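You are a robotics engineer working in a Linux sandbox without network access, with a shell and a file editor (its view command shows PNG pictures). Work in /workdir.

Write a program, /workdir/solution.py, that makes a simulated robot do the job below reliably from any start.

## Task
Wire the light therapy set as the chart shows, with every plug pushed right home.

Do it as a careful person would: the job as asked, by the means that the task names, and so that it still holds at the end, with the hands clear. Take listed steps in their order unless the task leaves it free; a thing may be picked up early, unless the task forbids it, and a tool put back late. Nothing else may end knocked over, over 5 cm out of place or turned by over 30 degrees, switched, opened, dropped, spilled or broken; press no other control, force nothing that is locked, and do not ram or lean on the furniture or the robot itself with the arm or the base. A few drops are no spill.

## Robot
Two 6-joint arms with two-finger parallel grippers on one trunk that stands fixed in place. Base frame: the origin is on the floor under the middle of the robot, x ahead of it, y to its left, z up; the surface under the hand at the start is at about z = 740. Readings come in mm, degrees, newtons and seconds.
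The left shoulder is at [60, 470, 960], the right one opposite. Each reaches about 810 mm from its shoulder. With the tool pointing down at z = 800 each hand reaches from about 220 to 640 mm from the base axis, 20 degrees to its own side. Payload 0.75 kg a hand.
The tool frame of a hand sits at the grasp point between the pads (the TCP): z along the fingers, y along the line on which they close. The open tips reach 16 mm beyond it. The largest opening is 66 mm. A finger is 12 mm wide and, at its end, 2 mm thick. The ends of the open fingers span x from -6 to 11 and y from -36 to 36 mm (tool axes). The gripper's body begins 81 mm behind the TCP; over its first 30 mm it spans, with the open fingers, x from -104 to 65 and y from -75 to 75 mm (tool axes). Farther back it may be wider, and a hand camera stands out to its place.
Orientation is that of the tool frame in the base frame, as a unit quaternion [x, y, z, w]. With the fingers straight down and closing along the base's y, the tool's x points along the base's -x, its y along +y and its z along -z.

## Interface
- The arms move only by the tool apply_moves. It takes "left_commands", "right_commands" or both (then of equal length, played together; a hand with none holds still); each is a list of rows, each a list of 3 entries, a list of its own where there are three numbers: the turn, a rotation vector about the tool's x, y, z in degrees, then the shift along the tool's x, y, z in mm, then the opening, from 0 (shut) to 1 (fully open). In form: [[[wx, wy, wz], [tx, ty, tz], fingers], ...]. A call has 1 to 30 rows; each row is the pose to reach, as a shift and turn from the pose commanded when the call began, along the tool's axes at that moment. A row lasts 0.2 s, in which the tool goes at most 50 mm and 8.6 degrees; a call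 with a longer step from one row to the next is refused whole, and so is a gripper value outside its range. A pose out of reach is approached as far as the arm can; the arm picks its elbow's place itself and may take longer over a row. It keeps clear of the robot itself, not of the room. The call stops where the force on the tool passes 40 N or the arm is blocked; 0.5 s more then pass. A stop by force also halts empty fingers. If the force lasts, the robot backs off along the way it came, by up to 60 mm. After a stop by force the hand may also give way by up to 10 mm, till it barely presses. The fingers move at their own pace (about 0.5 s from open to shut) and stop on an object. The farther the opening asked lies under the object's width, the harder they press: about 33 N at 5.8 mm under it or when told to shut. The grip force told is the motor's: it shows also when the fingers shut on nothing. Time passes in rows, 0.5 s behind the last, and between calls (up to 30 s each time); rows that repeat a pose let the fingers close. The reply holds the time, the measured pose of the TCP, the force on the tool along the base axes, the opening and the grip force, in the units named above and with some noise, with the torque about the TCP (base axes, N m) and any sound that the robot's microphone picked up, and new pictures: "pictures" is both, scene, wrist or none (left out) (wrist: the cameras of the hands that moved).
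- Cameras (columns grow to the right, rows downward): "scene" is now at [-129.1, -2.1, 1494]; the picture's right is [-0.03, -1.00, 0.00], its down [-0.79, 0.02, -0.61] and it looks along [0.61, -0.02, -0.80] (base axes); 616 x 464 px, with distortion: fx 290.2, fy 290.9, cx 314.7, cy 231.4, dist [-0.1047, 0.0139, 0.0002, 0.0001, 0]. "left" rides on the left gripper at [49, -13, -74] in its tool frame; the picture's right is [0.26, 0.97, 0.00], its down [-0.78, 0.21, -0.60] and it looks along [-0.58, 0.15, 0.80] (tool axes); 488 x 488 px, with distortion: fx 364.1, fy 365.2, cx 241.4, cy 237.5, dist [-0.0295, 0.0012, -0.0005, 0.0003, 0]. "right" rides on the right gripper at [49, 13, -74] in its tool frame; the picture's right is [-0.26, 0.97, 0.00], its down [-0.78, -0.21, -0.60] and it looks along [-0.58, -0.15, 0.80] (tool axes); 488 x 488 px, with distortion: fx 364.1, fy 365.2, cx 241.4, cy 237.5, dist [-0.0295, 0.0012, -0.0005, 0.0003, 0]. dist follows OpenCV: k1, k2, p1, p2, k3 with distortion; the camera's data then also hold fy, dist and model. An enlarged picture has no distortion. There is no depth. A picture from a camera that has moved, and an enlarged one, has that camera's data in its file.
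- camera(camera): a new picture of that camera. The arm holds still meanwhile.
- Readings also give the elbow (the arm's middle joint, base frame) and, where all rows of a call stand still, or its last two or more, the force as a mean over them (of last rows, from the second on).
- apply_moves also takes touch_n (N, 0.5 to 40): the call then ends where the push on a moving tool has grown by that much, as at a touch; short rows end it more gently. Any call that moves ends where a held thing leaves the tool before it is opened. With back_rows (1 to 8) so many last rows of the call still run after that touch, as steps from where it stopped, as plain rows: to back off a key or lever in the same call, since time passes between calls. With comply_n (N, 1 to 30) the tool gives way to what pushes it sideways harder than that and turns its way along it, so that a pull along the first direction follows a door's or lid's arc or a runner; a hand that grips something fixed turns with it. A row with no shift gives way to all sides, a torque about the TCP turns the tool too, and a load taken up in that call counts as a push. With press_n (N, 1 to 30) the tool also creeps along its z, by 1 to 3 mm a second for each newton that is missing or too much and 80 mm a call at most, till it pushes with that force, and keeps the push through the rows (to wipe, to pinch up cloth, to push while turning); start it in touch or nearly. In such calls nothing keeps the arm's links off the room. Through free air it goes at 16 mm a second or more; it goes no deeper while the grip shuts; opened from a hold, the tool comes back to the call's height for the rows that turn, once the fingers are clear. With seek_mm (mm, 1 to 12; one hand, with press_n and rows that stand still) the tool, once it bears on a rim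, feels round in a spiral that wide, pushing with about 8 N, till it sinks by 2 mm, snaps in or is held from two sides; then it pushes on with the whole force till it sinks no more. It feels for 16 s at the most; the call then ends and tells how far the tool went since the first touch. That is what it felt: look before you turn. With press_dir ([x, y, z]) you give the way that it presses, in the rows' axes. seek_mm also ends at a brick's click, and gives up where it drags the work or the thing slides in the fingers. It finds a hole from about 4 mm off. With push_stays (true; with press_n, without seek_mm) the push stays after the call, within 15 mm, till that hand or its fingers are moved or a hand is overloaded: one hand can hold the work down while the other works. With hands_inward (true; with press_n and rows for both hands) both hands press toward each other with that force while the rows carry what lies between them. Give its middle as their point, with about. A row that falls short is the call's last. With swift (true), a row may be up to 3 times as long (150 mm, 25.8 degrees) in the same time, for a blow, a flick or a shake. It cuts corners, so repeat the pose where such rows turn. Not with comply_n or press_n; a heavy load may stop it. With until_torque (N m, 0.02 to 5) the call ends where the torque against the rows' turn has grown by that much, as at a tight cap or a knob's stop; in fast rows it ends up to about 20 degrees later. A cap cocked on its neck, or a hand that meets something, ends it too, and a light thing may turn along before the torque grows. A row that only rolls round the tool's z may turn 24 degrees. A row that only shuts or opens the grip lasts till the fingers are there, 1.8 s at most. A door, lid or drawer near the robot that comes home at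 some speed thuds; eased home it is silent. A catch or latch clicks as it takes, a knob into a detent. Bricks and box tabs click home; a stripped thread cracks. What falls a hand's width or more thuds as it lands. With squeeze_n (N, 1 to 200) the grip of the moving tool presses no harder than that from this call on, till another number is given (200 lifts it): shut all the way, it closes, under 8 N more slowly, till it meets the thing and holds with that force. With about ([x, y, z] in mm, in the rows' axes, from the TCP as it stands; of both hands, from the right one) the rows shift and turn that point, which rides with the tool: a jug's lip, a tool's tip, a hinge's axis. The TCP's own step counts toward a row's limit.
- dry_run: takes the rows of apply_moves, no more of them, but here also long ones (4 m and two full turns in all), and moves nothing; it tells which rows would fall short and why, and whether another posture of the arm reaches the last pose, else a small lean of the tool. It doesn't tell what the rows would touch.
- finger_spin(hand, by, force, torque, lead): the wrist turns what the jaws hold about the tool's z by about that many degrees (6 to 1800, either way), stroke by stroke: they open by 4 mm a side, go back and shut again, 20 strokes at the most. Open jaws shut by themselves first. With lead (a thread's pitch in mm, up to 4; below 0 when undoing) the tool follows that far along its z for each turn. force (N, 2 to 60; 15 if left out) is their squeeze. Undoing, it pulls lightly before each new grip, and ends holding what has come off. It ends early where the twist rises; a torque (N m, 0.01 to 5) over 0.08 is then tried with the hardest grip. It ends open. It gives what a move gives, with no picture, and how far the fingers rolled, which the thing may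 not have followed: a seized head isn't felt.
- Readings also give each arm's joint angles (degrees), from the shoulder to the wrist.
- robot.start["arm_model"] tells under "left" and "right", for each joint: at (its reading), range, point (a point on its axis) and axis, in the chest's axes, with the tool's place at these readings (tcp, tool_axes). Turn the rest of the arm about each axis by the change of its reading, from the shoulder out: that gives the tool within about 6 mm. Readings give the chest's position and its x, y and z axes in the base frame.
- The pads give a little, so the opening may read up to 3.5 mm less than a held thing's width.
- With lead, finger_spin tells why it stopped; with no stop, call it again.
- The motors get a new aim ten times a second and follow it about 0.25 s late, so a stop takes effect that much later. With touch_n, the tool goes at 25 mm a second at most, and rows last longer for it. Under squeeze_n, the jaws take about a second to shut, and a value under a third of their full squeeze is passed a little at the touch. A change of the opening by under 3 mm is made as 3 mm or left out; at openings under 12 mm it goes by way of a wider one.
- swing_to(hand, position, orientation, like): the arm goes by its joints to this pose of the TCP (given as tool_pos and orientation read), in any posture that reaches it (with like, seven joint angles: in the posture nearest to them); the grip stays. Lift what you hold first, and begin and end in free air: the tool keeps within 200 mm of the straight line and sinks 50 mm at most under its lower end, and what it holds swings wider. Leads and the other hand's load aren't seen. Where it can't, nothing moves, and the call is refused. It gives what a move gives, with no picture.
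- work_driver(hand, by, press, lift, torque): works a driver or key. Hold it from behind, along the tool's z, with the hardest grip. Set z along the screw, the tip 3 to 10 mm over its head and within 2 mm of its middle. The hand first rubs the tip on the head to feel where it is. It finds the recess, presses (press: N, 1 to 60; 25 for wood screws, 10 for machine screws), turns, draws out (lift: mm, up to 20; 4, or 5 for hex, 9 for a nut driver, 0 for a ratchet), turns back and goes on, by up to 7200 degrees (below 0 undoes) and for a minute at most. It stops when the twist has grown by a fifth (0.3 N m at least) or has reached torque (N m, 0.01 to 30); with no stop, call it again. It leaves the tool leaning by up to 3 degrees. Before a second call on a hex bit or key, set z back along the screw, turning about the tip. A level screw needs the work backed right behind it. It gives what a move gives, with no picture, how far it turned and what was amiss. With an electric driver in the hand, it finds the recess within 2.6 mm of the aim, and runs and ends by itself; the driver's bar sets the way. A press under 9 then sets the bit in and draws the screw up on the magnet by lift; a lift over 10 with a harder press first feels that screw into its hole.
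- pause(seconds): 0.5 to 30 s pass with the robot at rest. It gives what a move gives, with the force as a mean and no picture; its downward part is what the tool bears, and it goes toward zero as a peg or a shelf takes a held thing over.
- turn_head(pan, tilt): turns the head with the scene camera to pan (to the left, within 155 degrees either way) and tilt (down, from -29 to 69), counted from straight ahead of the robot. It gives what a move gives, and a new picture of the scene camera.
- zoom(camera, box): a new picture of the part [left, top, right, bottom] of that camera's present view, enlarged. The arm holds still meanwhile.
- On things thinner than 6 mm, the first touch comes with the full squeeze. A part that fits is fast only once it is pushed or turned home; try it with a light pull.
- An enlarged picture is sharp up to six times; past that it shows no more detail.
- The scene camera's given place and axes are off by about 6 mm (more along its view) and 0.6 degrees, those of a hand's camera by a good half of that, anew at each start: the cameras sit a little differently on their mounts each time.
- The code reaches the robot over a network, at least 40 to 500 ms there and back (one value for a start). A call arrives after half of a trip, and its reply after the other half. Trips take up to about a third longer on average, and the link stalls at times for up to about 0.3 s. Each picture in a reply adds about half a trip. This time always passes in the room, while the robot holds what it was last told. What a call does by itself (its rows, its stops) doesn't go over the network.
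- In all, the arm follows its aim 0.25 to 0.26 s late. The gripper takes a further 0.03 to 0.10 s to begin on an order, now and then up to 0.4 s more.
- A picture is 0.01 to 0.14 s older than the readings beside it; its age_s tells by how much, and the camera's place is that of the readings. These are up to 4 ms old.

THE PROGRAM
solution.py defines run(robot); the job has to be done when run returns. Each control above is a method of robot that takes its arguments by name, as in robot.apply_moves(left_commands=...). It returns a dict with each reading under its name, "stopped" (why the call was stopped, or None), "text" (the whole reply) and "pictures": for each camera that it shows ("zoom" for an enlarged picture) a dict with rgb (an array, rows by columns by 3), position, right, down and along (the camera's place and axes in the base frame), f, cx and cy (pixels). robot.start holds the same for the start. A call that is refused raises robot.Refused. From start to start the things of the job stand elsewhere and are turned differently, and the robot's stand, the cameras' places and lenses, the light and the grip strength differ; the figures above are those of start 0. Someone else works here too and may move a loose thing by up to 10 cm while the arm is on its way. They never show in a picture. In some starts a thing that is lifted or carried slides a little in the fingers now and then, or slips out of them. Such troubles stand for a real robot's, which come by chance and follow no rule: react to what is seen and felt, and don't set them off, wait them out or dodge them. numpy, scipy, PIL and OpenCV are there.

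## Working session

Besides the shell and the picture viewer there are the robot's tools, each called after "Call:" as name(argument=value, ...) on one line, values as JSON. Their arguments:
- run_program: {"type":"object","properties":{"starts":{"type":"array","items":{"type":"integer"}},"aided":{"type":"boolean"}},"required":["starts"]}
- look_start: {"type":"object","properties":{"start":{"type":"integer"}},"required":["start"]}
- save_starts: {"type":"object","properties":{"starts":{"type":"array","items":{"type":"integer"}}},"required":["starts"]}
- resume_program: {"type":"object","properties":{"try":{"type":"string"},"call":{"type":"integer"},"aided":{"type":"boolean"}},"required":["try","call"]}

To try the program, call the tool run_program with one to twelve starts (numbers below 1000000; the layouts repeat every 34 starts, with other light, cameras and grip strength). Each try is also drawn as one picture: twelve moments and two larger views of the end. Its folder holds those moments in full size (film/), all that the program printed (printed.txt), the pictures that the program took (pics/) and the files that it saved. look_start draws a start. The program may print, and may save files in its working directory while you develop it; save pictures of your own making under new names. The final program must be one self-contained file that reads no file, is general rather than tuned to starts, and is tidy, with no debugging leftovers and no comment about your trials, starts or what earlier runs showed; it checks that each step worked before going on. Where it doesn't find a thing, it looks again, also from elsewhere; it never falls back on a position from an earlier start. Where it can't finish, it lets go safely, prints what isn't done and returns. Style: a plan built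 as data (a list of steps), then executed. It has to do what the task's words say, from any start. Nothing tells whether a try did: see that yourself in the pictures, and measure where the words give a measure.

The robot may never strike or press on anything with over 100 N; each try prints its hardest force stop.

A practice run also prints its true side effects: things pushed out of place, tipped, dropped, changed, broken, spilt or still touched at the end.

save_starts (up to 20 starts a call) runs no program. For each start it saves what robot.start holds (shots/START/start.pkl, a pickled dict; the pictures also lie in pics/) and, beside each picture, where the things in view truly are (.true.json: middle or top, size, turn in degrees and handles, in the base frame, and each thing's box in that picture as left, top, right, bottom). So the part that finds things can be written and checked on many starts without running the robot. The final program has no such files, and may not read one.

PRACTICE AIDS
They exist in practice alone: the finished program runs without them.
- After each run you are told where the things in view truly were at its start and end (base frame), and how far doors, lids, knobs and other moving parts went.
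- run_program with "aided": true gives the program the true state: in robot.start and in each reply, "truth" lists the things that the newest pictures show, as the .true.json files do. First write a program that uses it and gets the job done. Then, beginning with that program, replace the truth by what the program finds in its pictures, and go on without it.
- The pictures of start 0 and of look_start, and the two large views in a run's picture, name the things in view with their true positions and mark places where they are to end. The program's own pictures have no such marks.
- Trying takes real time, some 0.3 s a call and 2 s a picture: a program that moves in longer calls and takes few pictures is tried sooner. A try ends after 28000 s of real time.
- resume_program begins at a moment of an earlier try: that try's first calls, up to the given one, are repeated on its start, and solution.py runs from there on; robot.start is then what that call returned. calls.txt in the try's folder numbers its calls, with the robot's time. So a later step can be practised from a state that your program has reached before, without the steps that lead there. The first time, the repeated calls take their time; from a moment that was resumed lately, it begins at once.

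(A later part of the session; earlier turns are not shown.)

```bash
cd /workdir/runs/013_start12 && grep -v "leads\|candidate\|^survey\|^    \[" trace.txt | cut -c1-190 | sed 's/light cont/C/; s/ plug//g' | head -135
```

```text
cal controller (0, 10, 0) 0.89 [17.54 -2.96 10.88  2.17 -3.59 -1.92] [-0.43  3.01 -0.05  0.06  0.27  0.2 ] 0.63
cal controller (-50, 20, 0) 0.87 [-0.47 -3.96 -0.59 -0.08  0.4  -0.11] [-0.03  0.25  0.05  0.12  0.26  0.21] 0.61
cal controller (-25, 38, 0) 0.83 [-2.61 -2.17 -1.18 -0.48  0.7  -0.29] [ 0.42  0.2  -0.13 -0.07  0.39  0.14] 0.59
cal controller (0, 28, -22) 0.83 [ 0.06  0.72  0.28 -0.2  -0.18 -0.26] [ 0.35  0.45 -0.26  0.06  0.31  0.19] 0.61
cal controller (0, 28, 22) 0.84 [ 1.6  -1.25  0.38 -0.    0.09  0.09] [ 0.65  0.51 -0.12  0.1   0.28  0.29] 0.6
cal controller (-15, 15, 0) 0.89 [ 0.51  0.07 -0.18  0.11 -0.04  0.14] [ 0.54  0.55 -0.28  0.09  0.33  0.26] 0.61
cal controller (15, 25, 15) 0.85 [ 1.05 -0.1  -0.51 -0.02  0.12  0.43] [ 0.61  0.56 -0.25  0.09  0.3   0.27] 0.6
cal power pack (0, 0, 0) 0.87 [11.83 -5.46 -0.99  0.03  0.03 -0.91] [ 0.68  0.56 -0.47  0.09  0.34  0.25] 0.62
cal power pack (-30, 12, 0) 0.68 [ 0.16 -0.78 -0.17  0.38 -0.1   0.1 ] [ 0.83  0.55 -0.58  0.05  0.3   0.22] 0.62
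cal controller (0, 10, 0) 0.93 [-16.38  -3.43 -14.64   2.85   5.44  -2.12] [ 1.15  1.58  2.15  0.15  0.42 -0.44] 0.59
cal controller (-50, 20, 0) 0.9 [-2.75  0.26  0.42  0.32 -0.25  0.22] [ 0.06  0.17  0.27  0.18  0.32 -0.39] 0.55
cal controller (-25, 38, 0) 0.89 [ 0.55  1.71  0.16  0.06 -0.12 -0.16] [-0.2   0.2   1.39  0.12  0.54 -0.38] 0.57
cal controller (0, 28, -22) 0.88 [ 0.39 -0.93  0.06  0.11 -0.34  0.13] [ 0.26 -0.25 -0.21  0.21  0.46 -0.5 ] 0.54
cal controller (0, 28, 22) 0.89 [ 0.73  0.37 -0.04 -0.04  0.5  -0.45] [ 0.68 -0.2  -0.13  0.16  0.45 -0.57] 0.56
cal controller (-15, 15, 0) 0.94 [ 0.45 -0.37 -0.15  0.1   0.16  0.13] [ 0.64 -0.05 -0.05  0.2   0.47 -0.59] 0.58
cal controller (15, 25, 15) 0.9 [ 0.51  0.07 -0.28 -0.07  0.32 -0.52] [ 0.78  0.12  0.    0.23  0.43 -0.59] 0.58
cal timer (0, 0, 0) 0.95 [-3.95 -4.85 -2.63  0.05  0.59  0.16] [ 0.87  0.24 -0.2   0.32  0.41 -0.55] 0.59
cal timer (-30, 12, 0) 0.96 [ 0.94 -0.16 -2.52  0.11  0.28  0.16] [ 1.11  0.23 -0.34  0.28  0.39 -0.57] 0.6
cal timer (20, 5, 20) 0.92 [ 0.44  1.41 -2.32 -0.07  0.46 -0.29] [ 1.07  0.41 -0.56  0.29  0.37 -0.61] 0.6
STEP ('controller', 'black')
way 0.09 ['left', 25, 0] [374.05  38.43 756.5 ] least 0.09
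inspect controller 0.72 [ 3.58 -7.38  2.04 -0.83 -1.2  -2.36] [529.89  -1.67 742.04]
hover [np.float64(0.93)] [380.09  31.3  755.86] [ 7.14  6.03 -0.64  0.   -0.44  0.52]
close 0.89 [379.61  32.06 757.33] [-0.76 -0.47  1.48  0.   -0.19  0.05]
down [0.55 0.44 0.38] [-6.1, 6.5, 3.4]
shut 13.5 [-15.5   -0.    18.88]
sight 0.49 0.65 [ 0.08  0.65  0.01 -0.    0.03 -0.42]
sight socket [np.float64(0.87), np.float64(0.56), np.float64(0.75)] [ 0.29  0.45 -0.55]
  [s0063]
sight 0.4 0.67 [ 0.24 -0.01 -0.11  0.   -0.29 -0.14]
sight socket [np.float64(0.78), np.float64(0.51), np.float64(0.75)] [ 0.33 -0.17  0.19]
  [s0066]
#66 sighted tip [-19.48   0.67   0.  ] tilt [0.16 0.29] F [-7.81  7.41  2.37] [('black', [485, 79, 769]), ('C', [590, 0, 782])]
#67 at -12 tip [-12.05  -0.38  -0.24] tilt [-0.15 -0.18] F [-7.05  9.43  2.38] [('black', [492, 79, 770]), ('C', [590, 0, 782])]
#68 at -7 tip [-7.75 -0.27 -0.53] tilt [-0.07 -0.18] F [-8.24  9.    2.5 ] [('black', [497, 78, 769]), ('C', [590, 0, 782])]
#69 at -3 tip [-4.19 -0.92 -0.44] tilt [-0.14  0.15] F [-8.24  9.2   2.5 ] [('black', [500, 78, 769]), ('C', [590, 0, 782])]
#70 poke 2 tip [ 2.03  0.61 -0.5 ] tilt [ 0.19 -0.09] F [-9.3   8.17  3.41] [('black', [506, 79, 770]), ('C', [590, 0, 782])]
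#71 poke 5 tip [ 2.85 -1.08 -1.12] tilt [ 0.24 -0.33] F [-9.22  5.84  4.98] [('black', [507, 77, 769]), ('C', [590, 0, 782])]
#72 poke F tip [ 2.94 -1.07 -1.23] tilt [ 0.04 -0.33] F [-1.35 -4.2  -1.73] [('black', [507, 77, 769]), ('C', [590, 0, 782])]
#74 at -7 tip [-6.1  -0.84 -3.3 ] tilt [-0.25 -0.19] F [10.26 -8.61 -5.84] [('black', [498, 78, 767]), ('C', [590, 0, 782])]
#75 at -3 tip [-0.84 -0.85  2.61] tilt [0.04 0.26] F [ 1.69 -3.11 -3.78] [('black', [503, 77, 773]), ('C', [590, 0, 782])]
#76 poke 2 tip [ 0.69 -0.   -0.07] tilt [ 0.03 -0.2 ] F [-8.53  9.49  3.11] [('black', [505, 78, 770]), ('C', [590, 0, 782])]
#77 poke 5 tip [ 2.56 -0.19 -1.35] tilt [ 0.02 -0.31] F [-9.04  9.78  2.93] [('black', [507, 78, 769]), ('C', [590, 0, 782])]
#78 poke F tip [3.82 0.43 0.23] tilt [ 0.12 -0.06] F [-12.67   8.54   0.49] [('black', [508, 78, 770]), ('C', [590, 0, 782])]
#79 F=0.0 tip [ 3.96  0.36 -0.07] tilt [ 0.25 -0.21] F [-11.21  10.6    5.19] [('black', [508, 78, 770]), ('C', [590, 0, 782])]
#80 F=1.5 tip [ 4.25  0.08 -0.39] tilt [ 0.04 -0.22] F [-13.25  11.48   4.14] [('black', [508, 78, 770]), ('C', [590, 0, 782])]
#81 F=3.0 tip [ 4.16 -0.22 -0.59] tilt [ 0.04 -0.22] F [-13.34   8.9    2.31] [('black', [508, 78, 770]), ('C', [590, 0, 782])]
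#82 F=4.5 tip [ 4.14 -0.11 -0.6 ] tilt [-0.17 -0.22] F [-9.25  2.81  0.44] [('black', [509, 78, 770]), ('C', [590, 0, 782])]
#83 F=6.0 tip [ 4.14 -0.11 -0.6 ] tilt [ 0.26 -0.22] F [-8.41 -0.36 -0.53] [('black', [509, 78, 770]), ('C', [590, 0, 782])]
#84 F=7.5 tip [ 6.07  0.42 -0.92] tilt [-0.19  0.16] F [-2.74 -9.34 -1.37] [('black', [510, 79, 769]), ('C', [590, 0, 782])]
#85 F=7.5 tip [ 6.08  0.37 -0.91] tilt [-0.3   0.16] F [-16.49   8.21   3.87] [('black', [510, 79, 769]), ('C', [590, 0, 782])]
#86 F=9.0 tip [ 6.19  0.42 -0.92] tilt [-0.17  0.03] F [-23.79  13.46   4.6 ] [('black', [510, 79, 770]), ('C', [590, 0, 782])]
#87 F=10.5 tip [ 6.27  0.43 -0.96] tilt [-0.28 -0.08] F [-23.53  11.55   5.76] [('black', [510, 79, 770]), ('C', [590, 0, 782])]
#88 F=12.0 tip [ 6.7   0.3  -0.84] tilt [-0.31 -0.07] F [-24.94  13.11   6.62] [('black', [511, 79, 770]), ('C', [590, 0, 782])]
#89 F=13.5 tip [ 7.3   0.32 -0.64] tilt [-0.18  0.03] F [-28.57  14.63   6.91] [('black', [511, 79, 770]), ('C', [590, 0, 782])]
#90 F=15.0 tip [10.89  1.22 -1.04] tilt [-0.22  0.28] F [-20.9    6.65   1.94] [('black', [515, 79, 769]), ('C', [591, 0, 782])]
#91 F=15.0 tip [16.01  2.58 -0.72] tilt [-0.22  0.53] F [-25.78  11.84   3.31] [('black', [520, 80, 769]), ('C', [594, 0, 782])]
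  #92 apply_moves None ['heard: snap']
#92 F=15.0 tip [27.32  6.35 -1.15] tilt [-0.06  0.57] F [-17.95   6.84  -0.12] [('black', [531, 84, 769]), ('C', [599, 1, 782])]
#93 relax tip [28.79  6.82 -0.85] tilt [-0.07  0.8 ] F [ 5.6  -5.18 -0.49] [('black', [532, 84, 769]), ('C', [600, 1, 782])]
  [s0096]
RESULT controller black snap 1 force 15.0 gap [-0.13  1.4  -0.04] 0.32 0.05 moved [ 8.17  6.52 -1.83 -3.96 -0.05 -0.96]
STEP ('power pack', 'black')
way 0.11 ['left', 20, 0] [437.99  18.64 756.5 ] least 0.11
inspect power pack 0.64 [11.12 -5.81 -0.08 -0.2  -0.11 -0.83] [517.56 362.32 739.92]
hover [np.float64(0.95)] [442.53  10.94 755.92] [ 8.23  3.49 -0.58 -0.01 -0.37 -4.54]
close 0.96 [442.09  11.54 757.04] [-0.62 -0.41  1.12  0.   -0.09  0.01]
down [ 0.53 -0.1   0.21] [-7.7, 8.5, 2.3]
shut 13.5 [-14.64   0.    16.44]
sight 0.37 0.62 [ 1.27  0.72 -0.56 -0.    0.75 -0.53]
sight socket [np.float64(0.7), np.float64(0.81), np.float64(0.91)] [-1.29  0.18  0.78]
  [s0115]
sight 0.35 0.75 [ 0.25  0.02 -0.04  0.01 -0.56 -0.13]
sight socket [np.float64(0.62), np.float64(0.67), np.float64(0.77)] [-0.02 -0.29  0.07]
  [s0118]
#118 sighted tip [-19.93  -0.59  -0.39] tilt [-0.89  0.47] F [-5.79  5.09  2.83] [('black', [473, 346, 771]), ('power pack', [563, 379, 771])]
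#119 at -12 tip [-15.04  -0.67  -1.67] tilt [ 0.74 -0.69] F [-5.75  4.66  1.13] [('black', [478, 347, 770]), ('power pack', [563, 379, 771])]
#120 at -7 tip [-7.34  0.54 -0.3 ] tilt [-0.15 -0.1 ] F [-5.29  5.02  2.73] [('black', [485, 351, 771]), ('power pack', [563, 379, 771])]
#121 at -3 tip [-5.    0.03 -1.28] tilt [ 0.74 -0.43] F [-5.    5.23  2.73] [('black', [487, 351, 771]), ('power pack', [563, 379, 771])]
#122 poke 2 tip [ 2.63 -0.02  0.32] tilt [-0.23  0.11] F [-6.7   5.53  1.93] [('black', [494, 354, 772]), ('power pack', [563, 379, 771])]
#123 poke 5 tip [ 2.98 -0.17 -0.75] tilt [ 0.22 -0.02] F [-6.78  5.03  2.33] [('black', [495, 354, 771]), ('power pack', [563, 379, 771])]
#124 poke F tip [ 3.77 -0.4  -0.29] tilt [ 0.37 -0.4 ] F [-6.76  1.3  -0.08] [('black', [495, 354, 771]), ('power pack', [563, 379, 771])]
#125 F=0.0 tip [ 4.16  0.   -0.48] tilt [ 0.58 -0.23] F [-7.41  2.71  2.72] [('black', [496, 354, 771]), ('power pack', [563, 379, 771])]
#126 F=1.5 tip [ 4.27  0.01 -0.72] tilt [-0.2  -0.32] F [-4.71 -0.94 -0.79] [('black', [495, 354, 771]), ('power pack', [563, 379, 771])]
#127 F=3.0 tip [ 4.51  0.04 -0.63] tilt [ 0.58 -0.12] F [-4.71 -1.79 -1.4 ] [('black', [496, 354, 771]), ('power pack', [563, 379, 771])]
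#128 F=4.5 tip [ 4.88  0.12 -0.94] tilt [ 0.3  -0.25] F [-10.62   3.56   1.03] [('black', [496, 354, 771]), ('power pack', [564, 379, 771])]
#129 F=6.0 tip [ 5.78  0.86 -1.03] tilt [-0.53  0.04] F [-13.42   4.9    2.64] [('black', [497, 356, 770]), ('power pack', [564, 380, 771])]
#130 F=7.5 tip [ 6.57  0.92 -1.57] tilt [ 0.19 -0.35] F [-15.21   4.39   2.75] [('black', [498, 356, 770]), ('power pack', [564, 380, 771])]
#131 F=9.0 tip [ 8.8   0.8  -0.81] tilt [ 0.32 -0.11] F [-14.79   7.01  -0.25] [('black', [500, 356, 771]), ('power pack', [565, 380, 771])]
#132 F=9.0 tip [ 9.06  0.82 -1.49] tilt [ 0.31 -0.12] F [-17.77   5.54   3.25] [('black', [500, 356, 770]), ('power pack', [565, 380, 771])]
#133 F=10.5 tip [11.1   3.05 -1.31] tilt [ 0.42 -0.22] F [-14.98   3.89  -1.66] [('black', [501, 359, 770]), ('power pack', [567, 382, 771])]
#134 F=10.5 tip [11.94  2.91 -1.51] tilt [ 0.01 -0.18] F [-17.63   7.08   3.76] [('black', [502, 359, 770]), ('power pack', [567, 382, 771])]
#135 F=12.0 tip [18.12  4.34 -0.79] tilt [0.53 0.25] F [-13.98   4.58  -0.66] [('black', [507, 363, 771]), ('power pack', [573, 385, 771])]
#136 F=12.0 tip [24.71  4.15  0.25] tilt [0.49 0.37] F [-14.08   6.65  -2.25] [('black', [514, 365, 771]), ('power pack', [579, 387, 772])]
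#137 relax tip [24.12  5.15 -0.55] tilt [0.72 0.14] F [ 0.04 -0.42 -5.9 ] [('black', [513, 366, 771]), ('power pack', [578, 387, 771])]
  [s0140]
RESULT power pack black snap 0 force 12.0 gap [-0.36 -0.25 -0.26] 0.13 0.01 moved [-2.66  4.06 -1.22  8.07 -0.34  0.79]
STEP ('controller', 'blue')
way 3.39 ['right', 30, 24] [419.28 -52.66 756.5 ] least 0.52
inspect controller 0.86 [-2.17 -1.91  0.67  0.02  0.07 -0.27] [533.84  10.16 740.67]
hover [np.float64(0.98)] [415.48 -52.64 756.95] [ 0.04  3.8   0.45  0.01 -0.94  0.93]
close 0.96 [415.01 -53.34 758.16] [-0.67  0.48  1.22  0.    0.05  0.13]
down [ 0.06 -0.16 -0.38] [-6.2, -6.3, 4.8]
shut 13.5 [-13.76   0.    19.34]
sight 0.95 0.52 [ 1.29  0.34 -0.59  0.    0.1   0.49]
sight socket [np.float64(0.97), np.float64(0.61), np.float64(0.82)] [ 0.1  -0.42  0.43]
  [s0159]
sight 0.95 0.55 [-0.09  0.01  0.03  0.    0.01 -0.02]
sight socket [np.float64(0.95), np.float64(0.52), np.float64(0.73)] [-0.24  0.15 -0.13]
  [s0162]
#162 sighted tip [-20.52   0.86  -0.52] tilt [ 0.46 -0.25] F [-6.34 -9.67  1.7 ] [('blue', [488, 38, 769]), ('C', [600, 1, 782])]
#163 at -12 tip [-12.36  -1.48  -0.77] tilt [-0.17 -0.12] F [ -7.7  -11.67   3.19] [('blue', [495, 35, 769]), ('C', [600, 1, 782])]
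#164 at -7 tip [-6.39 -0.47 -1.13] tilt [ 0.04 -0.06] F [ -8.06 -10.89   3.39] [('blue', [501, 35, 769]), ('C', [600, 1, 782])]
#165 at -3 tip [-3.49 -0.08 -0.75] tilt [ 0.15 -0.03] F [ -9.14 -11.17   2.49] [('blue', [504, 36, 769]), ('C', [600, 1, 782])]
#166 poke 2 tip [ 2.48 -0.73  0.49] tilt [-0.03 -0.14] F [ -8.45 -12.42   2.59] [('blue', [510, 35, 770]), ('C', [600, 1, 782])]
#167 poke 5 tip [4.24 0.14 0.2 ] tilt [-0.   -0.01] F [ -7.87 -12.08   3.29] [('blue', [512, 35, 770]), ('C', [600, 1, 782])]
#168 F=0.0 tip [ 9.11 -0.   -0.14] tilt [0.08 0.12] F [ -8.88 -12.05   3.09] [('blue', [517, 35, 770]), ('C', [600, 1, 782])]
#169 F=0.0 tip [11.36  0.78 -0.79] tilt [-0.12 -0.2 ] F [-15.14 -17.11   5.69] [('blue', [519, 35, 770]), ('C', [600, 1, 782])]
#170 F=0.0 tip [12.12  1.58 -1.78] tilt [-0.1  -0.29] F [-13.11 -14.66   5.59] [('blue', [520, 35, 769]), ('C', [600, 1, 782])]
#171 F=1.5 tip [12.23  1.24 -1.97] tilt [ 0.07 -0.3 ] F [-2.87  0.9  -0.7 ] [('blue', [520, 35, 769]), ('C', [600, 1, 782])]
#172 F=3.0 tip [12.35  1.1  -1.85] tilt [-0.16 -0.24] F [ 2.48 10.4  -3.  ] [('blue', [520, 35, 769]), ('C', [600, 1, 782])]
#173 F=4.5 tip [12.71  1.08 -1.86] tilt [ 0.29 -0.01] F [-1.59  5.6  -5.8 ] [('blue', [520, 35, 769]), ('C', [600, 1, 782])]
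#174 F=6.0 tip [13.05  1.03 -2.05] tilt [ 0.16 -0.18] F [-5.09  2.55 -3.51] [('blue', [520, 35, 769]), ('C', [600, 1, 782])]
#175 F=7.5 tip [18.11 -0.98  0.29] tilt [-0.18  0.03] F [-10.41  -4.35  -4.91] [('blue', [525, 33, 770]), ('C', [600, 1, 782])]
#176 F=7.5 tip [20.42 -0.81  0.33] tilt [-0.02  0.29] F [-17.08 -13.74   3.18] [('blue', [528, 33, 770]), ('C', [600, 1, 782])]
#177 F=7.5 tip [22.78 -0.76  0.17] tilt [-0.14  0.32] F [-19.72 -14.72   4.28] [('blue', [530, 33, 770]), ('C', [600, 1, 782])]
#178 F=7.5 tip [27.5  -0.6   0.19] tilt [-0.17  0.41] F [-12.15  -4.06   3.09] [('blue', [535, 33, 770]), ('C', [600, 1, 782])]
  #179 apply_moves None ['heard: snap']
#179 F=7.5 tip [30.17 -0.6   0.03] tilt [-0.08  0.13] F [-20.93 -16.01   3.48] [('blue', [537, 33, 770]), ('C', [600, 1, 782])]
#180 relax tip [29.75 -0.72  0.67] tilt [-0.3   0.01] F [ -8.66 -12.24   2.09] [('blue', [537, 33, 770]), ('C', [600, 1, 782])]
  [s0183]
RESULT controller blue snap 1 force 7.5 gap [-0.69  0.07  0.1 ] 0.79 0.94 moved [-0.18 -0.81  0.08  3.6   0.74  0.06]
STEP ('blue panel', 'blue')
way inf ['left', 20, 0] [340.93  38.54 756.5 ] least 0.05
ferry left [340.93  38.54 756.5 ] 0 [375.  140.  756.5] 60.0
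```

View /workdir/runs/013_start12/film.png

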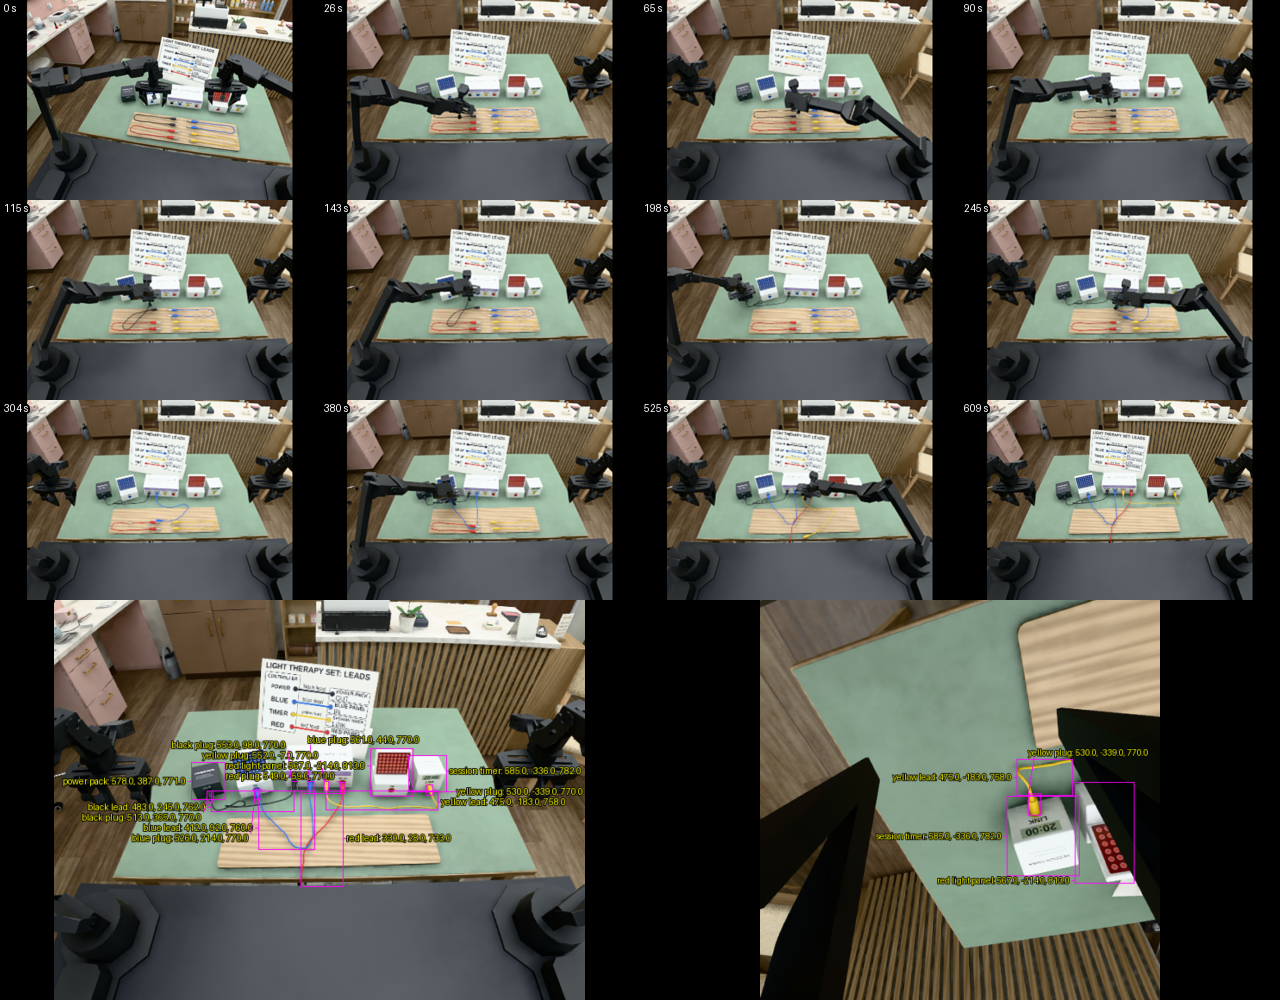

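```bash
cd /workdir && wc -l src/*.py dev/*.py && ls runs
```

```text
   92 src/a_geom.py
  174 src/b_arm.py
   60 src/c_view.py
  109 src/d_fit.py
  138 src/e_things.py
  433 src/f_job.py
   62 dev/base.py
   29 dev/dv.py
   64 dev/exp1.py
   26 dev/fk.py
   21 dev/load.py
   13 dev/mont.py
    7 dev/rect.py
   27 dev/run1.py
   15 dev/run2.py
   14 dev/run3.py
   51 dev/run4.py
   21 dev/run5.py
   11 dev/s2.py
   20 dev/survey.py
   29 dev/t1.py
   17 dev/t10.py
   19 dev/t11.py
   34 dev/t12.py
   33 dev/t13.py
   12 dev/t14.py
   15 dev/t15.py
   28 dev/t16.py
   15 dev/t2.py
   24 dev/t3.py
   17 dev/t4.py
   11 dev/t5.py
   21 dev/t6.py
   27 dev/t7.py
   17 dev/t8.py
   23 dev/t9.py
   23 dev/trace.py
   82 dev/vis.py
 1834 total
002_start1
004_start0
005_start0
006_start10
006_start12
006_start27
007_start10
007_start12
008_start12
009_start12
009_start46
010_start12
011_start12
012_start12
013_start12
```

```bash
cd /workdir && cat src/a_geom.py src/b_arm.py
```

```text
import math

import cv2
import numpy as np
from scipy.optimize import least_squares
from scipy.spatial.transform import Rotation

# ---------------------------------------------------------------- geometry

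UP = np.array([0.0, 0.0, 1.0])


def unit(v):
    v = np.asarray(v, float)
    return v / (np.linalg.norm(v, axis=-1, keepdims=True) + 1e-12)


def norm(v):
    return float(np.linalg.norm(v))


def turn(degrees):
    """Rotation matrix of a rotation vector."""
    return cv2.Rodrigues(np.radians(np.asarray(degrees, float)))[0]


def turn_of(matrix):
    return np.degrees(Rotation.from_matrix(matrix).as_rotvec())


def wrap(degrees):
    return (degrees + 180.0) % 360.0 - 180.0


def heading(v):
    return math.degrees(math.atan2(v[1], v[0]))


class Pose:
    """A rigid frame: rotation R and origin p."""

    def __init__(self, R=None, p=(0, 0, 0)):
        self.R = np.eye(3) if R is None else np.asarray(R, float)
        self.p = np.asarray(p, float)

    @staticmethod
    def level(p, yaw):
        return Pose(turn([0, 0, yaw]), p)

    @staticmethod
    def small(x):
        """The frame with shift x[:3] and rotation vector x[3:]."""
        return Pose(turn(x[3:]), x[:3])

    def __mul__(self, other):
        return Pose(self.R @ other.R, self.R @ other.p + self.p)

    def __call__(self, points):
        return np.asarray(points, float) @ self.R.T + self.p

    def inverse(self):
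        return Pose(self.R.T, -self.R.T @ self.p)

    def vector(self):
        return np.r_[self.p, turn_of(self.R)]

    def moved(self, shift):
        """Shifted along the base axes."""
        return Pose(self.R, self.p + shift)

    def ahead(self, x, y=0.0, z=0.0):
        """Shifted along its own axes."""
        return Pose(self.R, self([x, y, z]))

    def toward(self, other, part):
        return Pose(self.R @ turn(turn_of(self.R.T @ other.R) * part), self.p + (other.p - self.p) * part)

    @property
    def yaw(self):
        return heading(self.R[:, 0])


def steps_between(start, goal, shift, degrees):
    return max(1, math.ceil(norm(goal.p - start.p) / shift), math.ceil(norm(turn_of(start.R.T @ goal.R)) / degrees))


def hand_frame(pitch, roll=0.0):
    """Tool axes in a frame whose x is the way a plug points: fingers down, swung forward by
    pitch and rolled about the plug, with the camera behind."""
    return Pose(turn([roll, 0, 0]) @ turn([0, -pitch, 0]) @ np.diag([-1.0, 1.0, -1.0]))


# ---------------------------------------------------------------- arms

SIDE = {"left": 1, "right": -1}
UPPER_ARM, FOREARM, HAND = np.array([60.0, 0.0, 300.0]), 300.0, 200.0
FULL_OPENING = 66.0
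# How far a joint's command has to lead it (degrees) before it moves down or up, to begin with.
LEADS = np.array([[-0.28, -0.9, -0.4, -0.25, -0.3, -0.35], [0.2, 0.3, 0.5, 0.2, 0.1, 0.35]])
JOINT_STIFFNESS = np.array([1.3, 4.6, 4.0, 0.7, 0.9, 0.4])  # N m a degree
FINGER = np.array([(-6, 0, 16), (6, 0, 16), (-6, 2, 16), (6, 2, 16),
                   (-23, 6, -55), (23, 6, -55), (-6, 20, -55), (22, 30, -55)], float)
PALM = np.array([(x, y, z) for x in np.linspace(-104, 65, 8) for y in np.linspace(-75, 75, 7) for z in (-81, -111)])


def fingers(opening):
    """The corners of the finger on the tool's +y side, and of the other."""
    return [(FINGER + [0, opening / 2, 0]) * [1, side, 1] for side in (1, -1)]


def shoulder(side):
    return np.array([60.0, 470.0 * side, 960.0])


def forward(side, q):
    R = turn([0, 0, -side * q[0]]) @ turn([0, q[1], 0])
    p = shoulder(side) + R @ UPPER_ARM
    R = R @ turn([0, q[2], 0])
    p = p + R[:, 2] * FOREARM
    R = R @ turn([0, 0, -side * q[3]]) @ turn([0, q[4], 0])
    return Pose(R @ turn([0, 0, -side * q[5]]), p + R[:, 2] * HAND)


def inverse(side, pose):
    """Joint angles for a tool pose, with the elbow up and the wrist bent down."""
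    w = pose.p - pose.R[:, 2] * HAND - shoulder(side)
    upper, crank = norm(UPPER_ARM), math.atan2(UPPER_ARM[0], UPPER_ARM[2])
    bend = math.acos(np.clip((w @ w - upper ** 2 - FOREARM ** 2) / (2 * upper * FOREARM), -1, 1))
    lean = math.atan2(math.hypot(w[0], w[1]), w[2])
    lean -= math.atan2(FOREARM * math.sin(bend), upper + FOREARM * math.cos(bend))
    arm = np.array([-side * heading(w), math.degrees(lean - crank), math.degrees(bend + crank)])
    M = (turn([0, 0, heading(w)]) @ turn([0, arm[1] + arm[2], 0])).T @ pose.R
    wrist = np.array([-side * heading(M[:, 2]), math.degrees(math.acos(np.clip(M[2, 2], -1, 1))),
                      -side * heading([-M[2, 0], M[2, 1]])])
    return np.r_[arm, wrist]


class Setback(Exception):
    """A step went wrong; it may be tried again."""


class Link:
    """The robot, with its latest readings and what it has heard."""

    def __init__(self, robot):
        self.robot, self.last, self.snaps = robot, robot.start, 0

    def call(self, name, **arguments):
        reply = getattr(self.robot, name)(**arguments)
        record(name, arguments, reply)
        if "left_tool_pos" in reply:
            self.last = reply
        self.snaps += sum("snap" in line for line in reply["text"].splitlines() if line.startswith("heard"))
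        return reply


class Arm:
    """One arm: its calibrated kinematics, and moves that allow for its soft joints and their friction."""

    def __init__(self, link, name):
        self.link, self.name, self.side = link, name, SIDE[name]
        self.offsets, self.mount = np.zeros(6), np.zeros(6)
        self.leads, self.opening = LEADS.copy(), FULL_OPENING
        self.aim = self.joints()
        self.wide = View(link.last["pictures"][name])
        self.lens = self.reading().inverse() * self.wide.camera

    def value(self, key):
        return self.link.last[f"{self.name}_{key}"]

    def reading(self):
        return Pose(Rotation.from_quat(self.value("orientation")).as_matrix(), self.value("tool_pos"))

    def joints(self):
        return inverse(self.side, self.reading())

    def pose(self):
        """Where the tool truly is."""
        return forward(self.side, self.joints() + self.offsets)

    def solve(self, pose):
        """The joint readings at which the tool truly has this pose."""
        return inverse(self.side, pose) - self.offsets

    def strain(self, pose):
        """How awkward a pose is: 0 for an easy one, infinite where the arm can't work in it."""
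        q = self.solve(pose)
        room = np.array([67 - q[1], q[2] - 22, 150 - abs(q[3]), q[4] - 11, 122 - q[4], 170 - abs(q[5])])
        return math.inf if room.min() < 0 else float(np.sum((np.maximum(18 - room, 0) / 9) ** 2))

    def look(self, points=None, least=150):
        """A picture from the hand's camera, enlarged round some points if they are given."""
        if points is None:
            picture = self.link.call("camera", camera=self.name)["pictures"][self.name]
        else:
            self.wide.camera = self.pose() * Pose.small(self.mount) * self.lens
            picture = self.link.call("zoom", camera=self.name, box=self.wide.box_round(points, least))["pictures"]["zoom"]
        return self.view(picture)

    def view(self, picture):
        view = View(picture)
        view.joints = inverse(self.side, view.camera * self.lens.inverse())
        view.tool = forward(self.side, view.joints + self.offsets)
        view.camera = view.tool * Pose.small(self.mount) * self.lens
        return view

    def hide_fingers(self, view, both=True):
        """Mark what the fingers cover; the one on the camera's side always counts."""
        near, far = fingers(self.value("width") + (1.5 if self.opening == 0 else 0))[::-self.side]
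        for finger in (near, far) if both else (near,):
            view.hide(view.tool(finger))
        return view

    def send(self, aims):
        """Play joint aims as rows, with rows put in between where a step is too long."""
        poses, rows = [forward(self.side, self.aim)], []
        for q in aims:
            start, goal = poses[-1], forward(self.side, q)
            count = steps_between(start, goal, 45, 8)
            poses += [start.toward(goal, k / count) for k in range(1, count + 1)]
        for first in range(0, len(poses) - 1, 30):
            steps = [(poses[first].inverse() * pose).vector() for pose in poses[first + 1:first + 31]]
            rows = [[step[3:].tolist(), step[:3].tolist(), self.opening / FULL_OPENING] for step in steps]
            stopped = self.link.call("apply_moves", **{f"{self.name}_commands": rows})["stopped"]
            if stopped:
                self.aim = self.joints()
                raise Setback(f"the {self.name} arm was stopped: {stopped}")
        self.aim = aims[-1]

    def follow(self, poses, push=None, learn=True):
        """Go through the poses, each joint's aim leading it by its friction. Push is a force and
        the point at which it is to act. In free air, what is left of the miss corrects the leads."""
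        q, aims, way = self.joints(), [], np.zeros(6)
        for pose in poses:
            goal = self.solve(pose)
            way = np.clip(way + (goal - q) / 0.08, -1, 1)
            aims.append(goal + self.leads.mean(0) + way * (self.leads[1] - self.leads[0]) / 2)
            q = goal
        if push is not None:
            aims[-1] = aims[-1] + self.torques(q, *push) / JOINT_STIFFNESS
        self.send(aims + aims[-1:])
        trace("      leads", self.aim - self.joints(), "miss", q - self.joints(), way)  # dev
        if learn and push is None:
            miss = np.clip(q - self.joints(), -0.6, 0.6)
            self.leads += miss * (0.45 + 0.25 * np.array([-way, way]))
            self.leads[1] = np.maximum(self.leads[1], self.leads[0] + 0.1)

    def torques(self, q, force, point):
        local = forward(self.side, q + self.offsets).inverse()(point)
        shifts = [forward(self.side, q + self.offsets + d)(local) - point for d in np.eye(6) * 0.01]
        return np.array(shifts) @ force / 1000 / math.radians(0.01)

    def line(self, goal, step):
        """Poses along the straight line to a goal; the hand turns as evenly moving joints turn it."""
        start, q, end = self.pose(), self.joints(), self.solve(goal)
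        count = max(steps_between(start, goal, step, 6), math.ceil(abs(end - q).max() / 8))
        return [Pose(forward(self.side, q + (end - q) * part + self.offsets).R, start.p + (goal.p - start.p) * part)
                for part in np.arange(1, count + 1) / count]

    def go(self, goal, step=30.0, **options):
        self.follow(self.line(goal, step), **options)

    def grip(self, opening):
        self.opening = opening
        self.send([self.aim] * 3)
```

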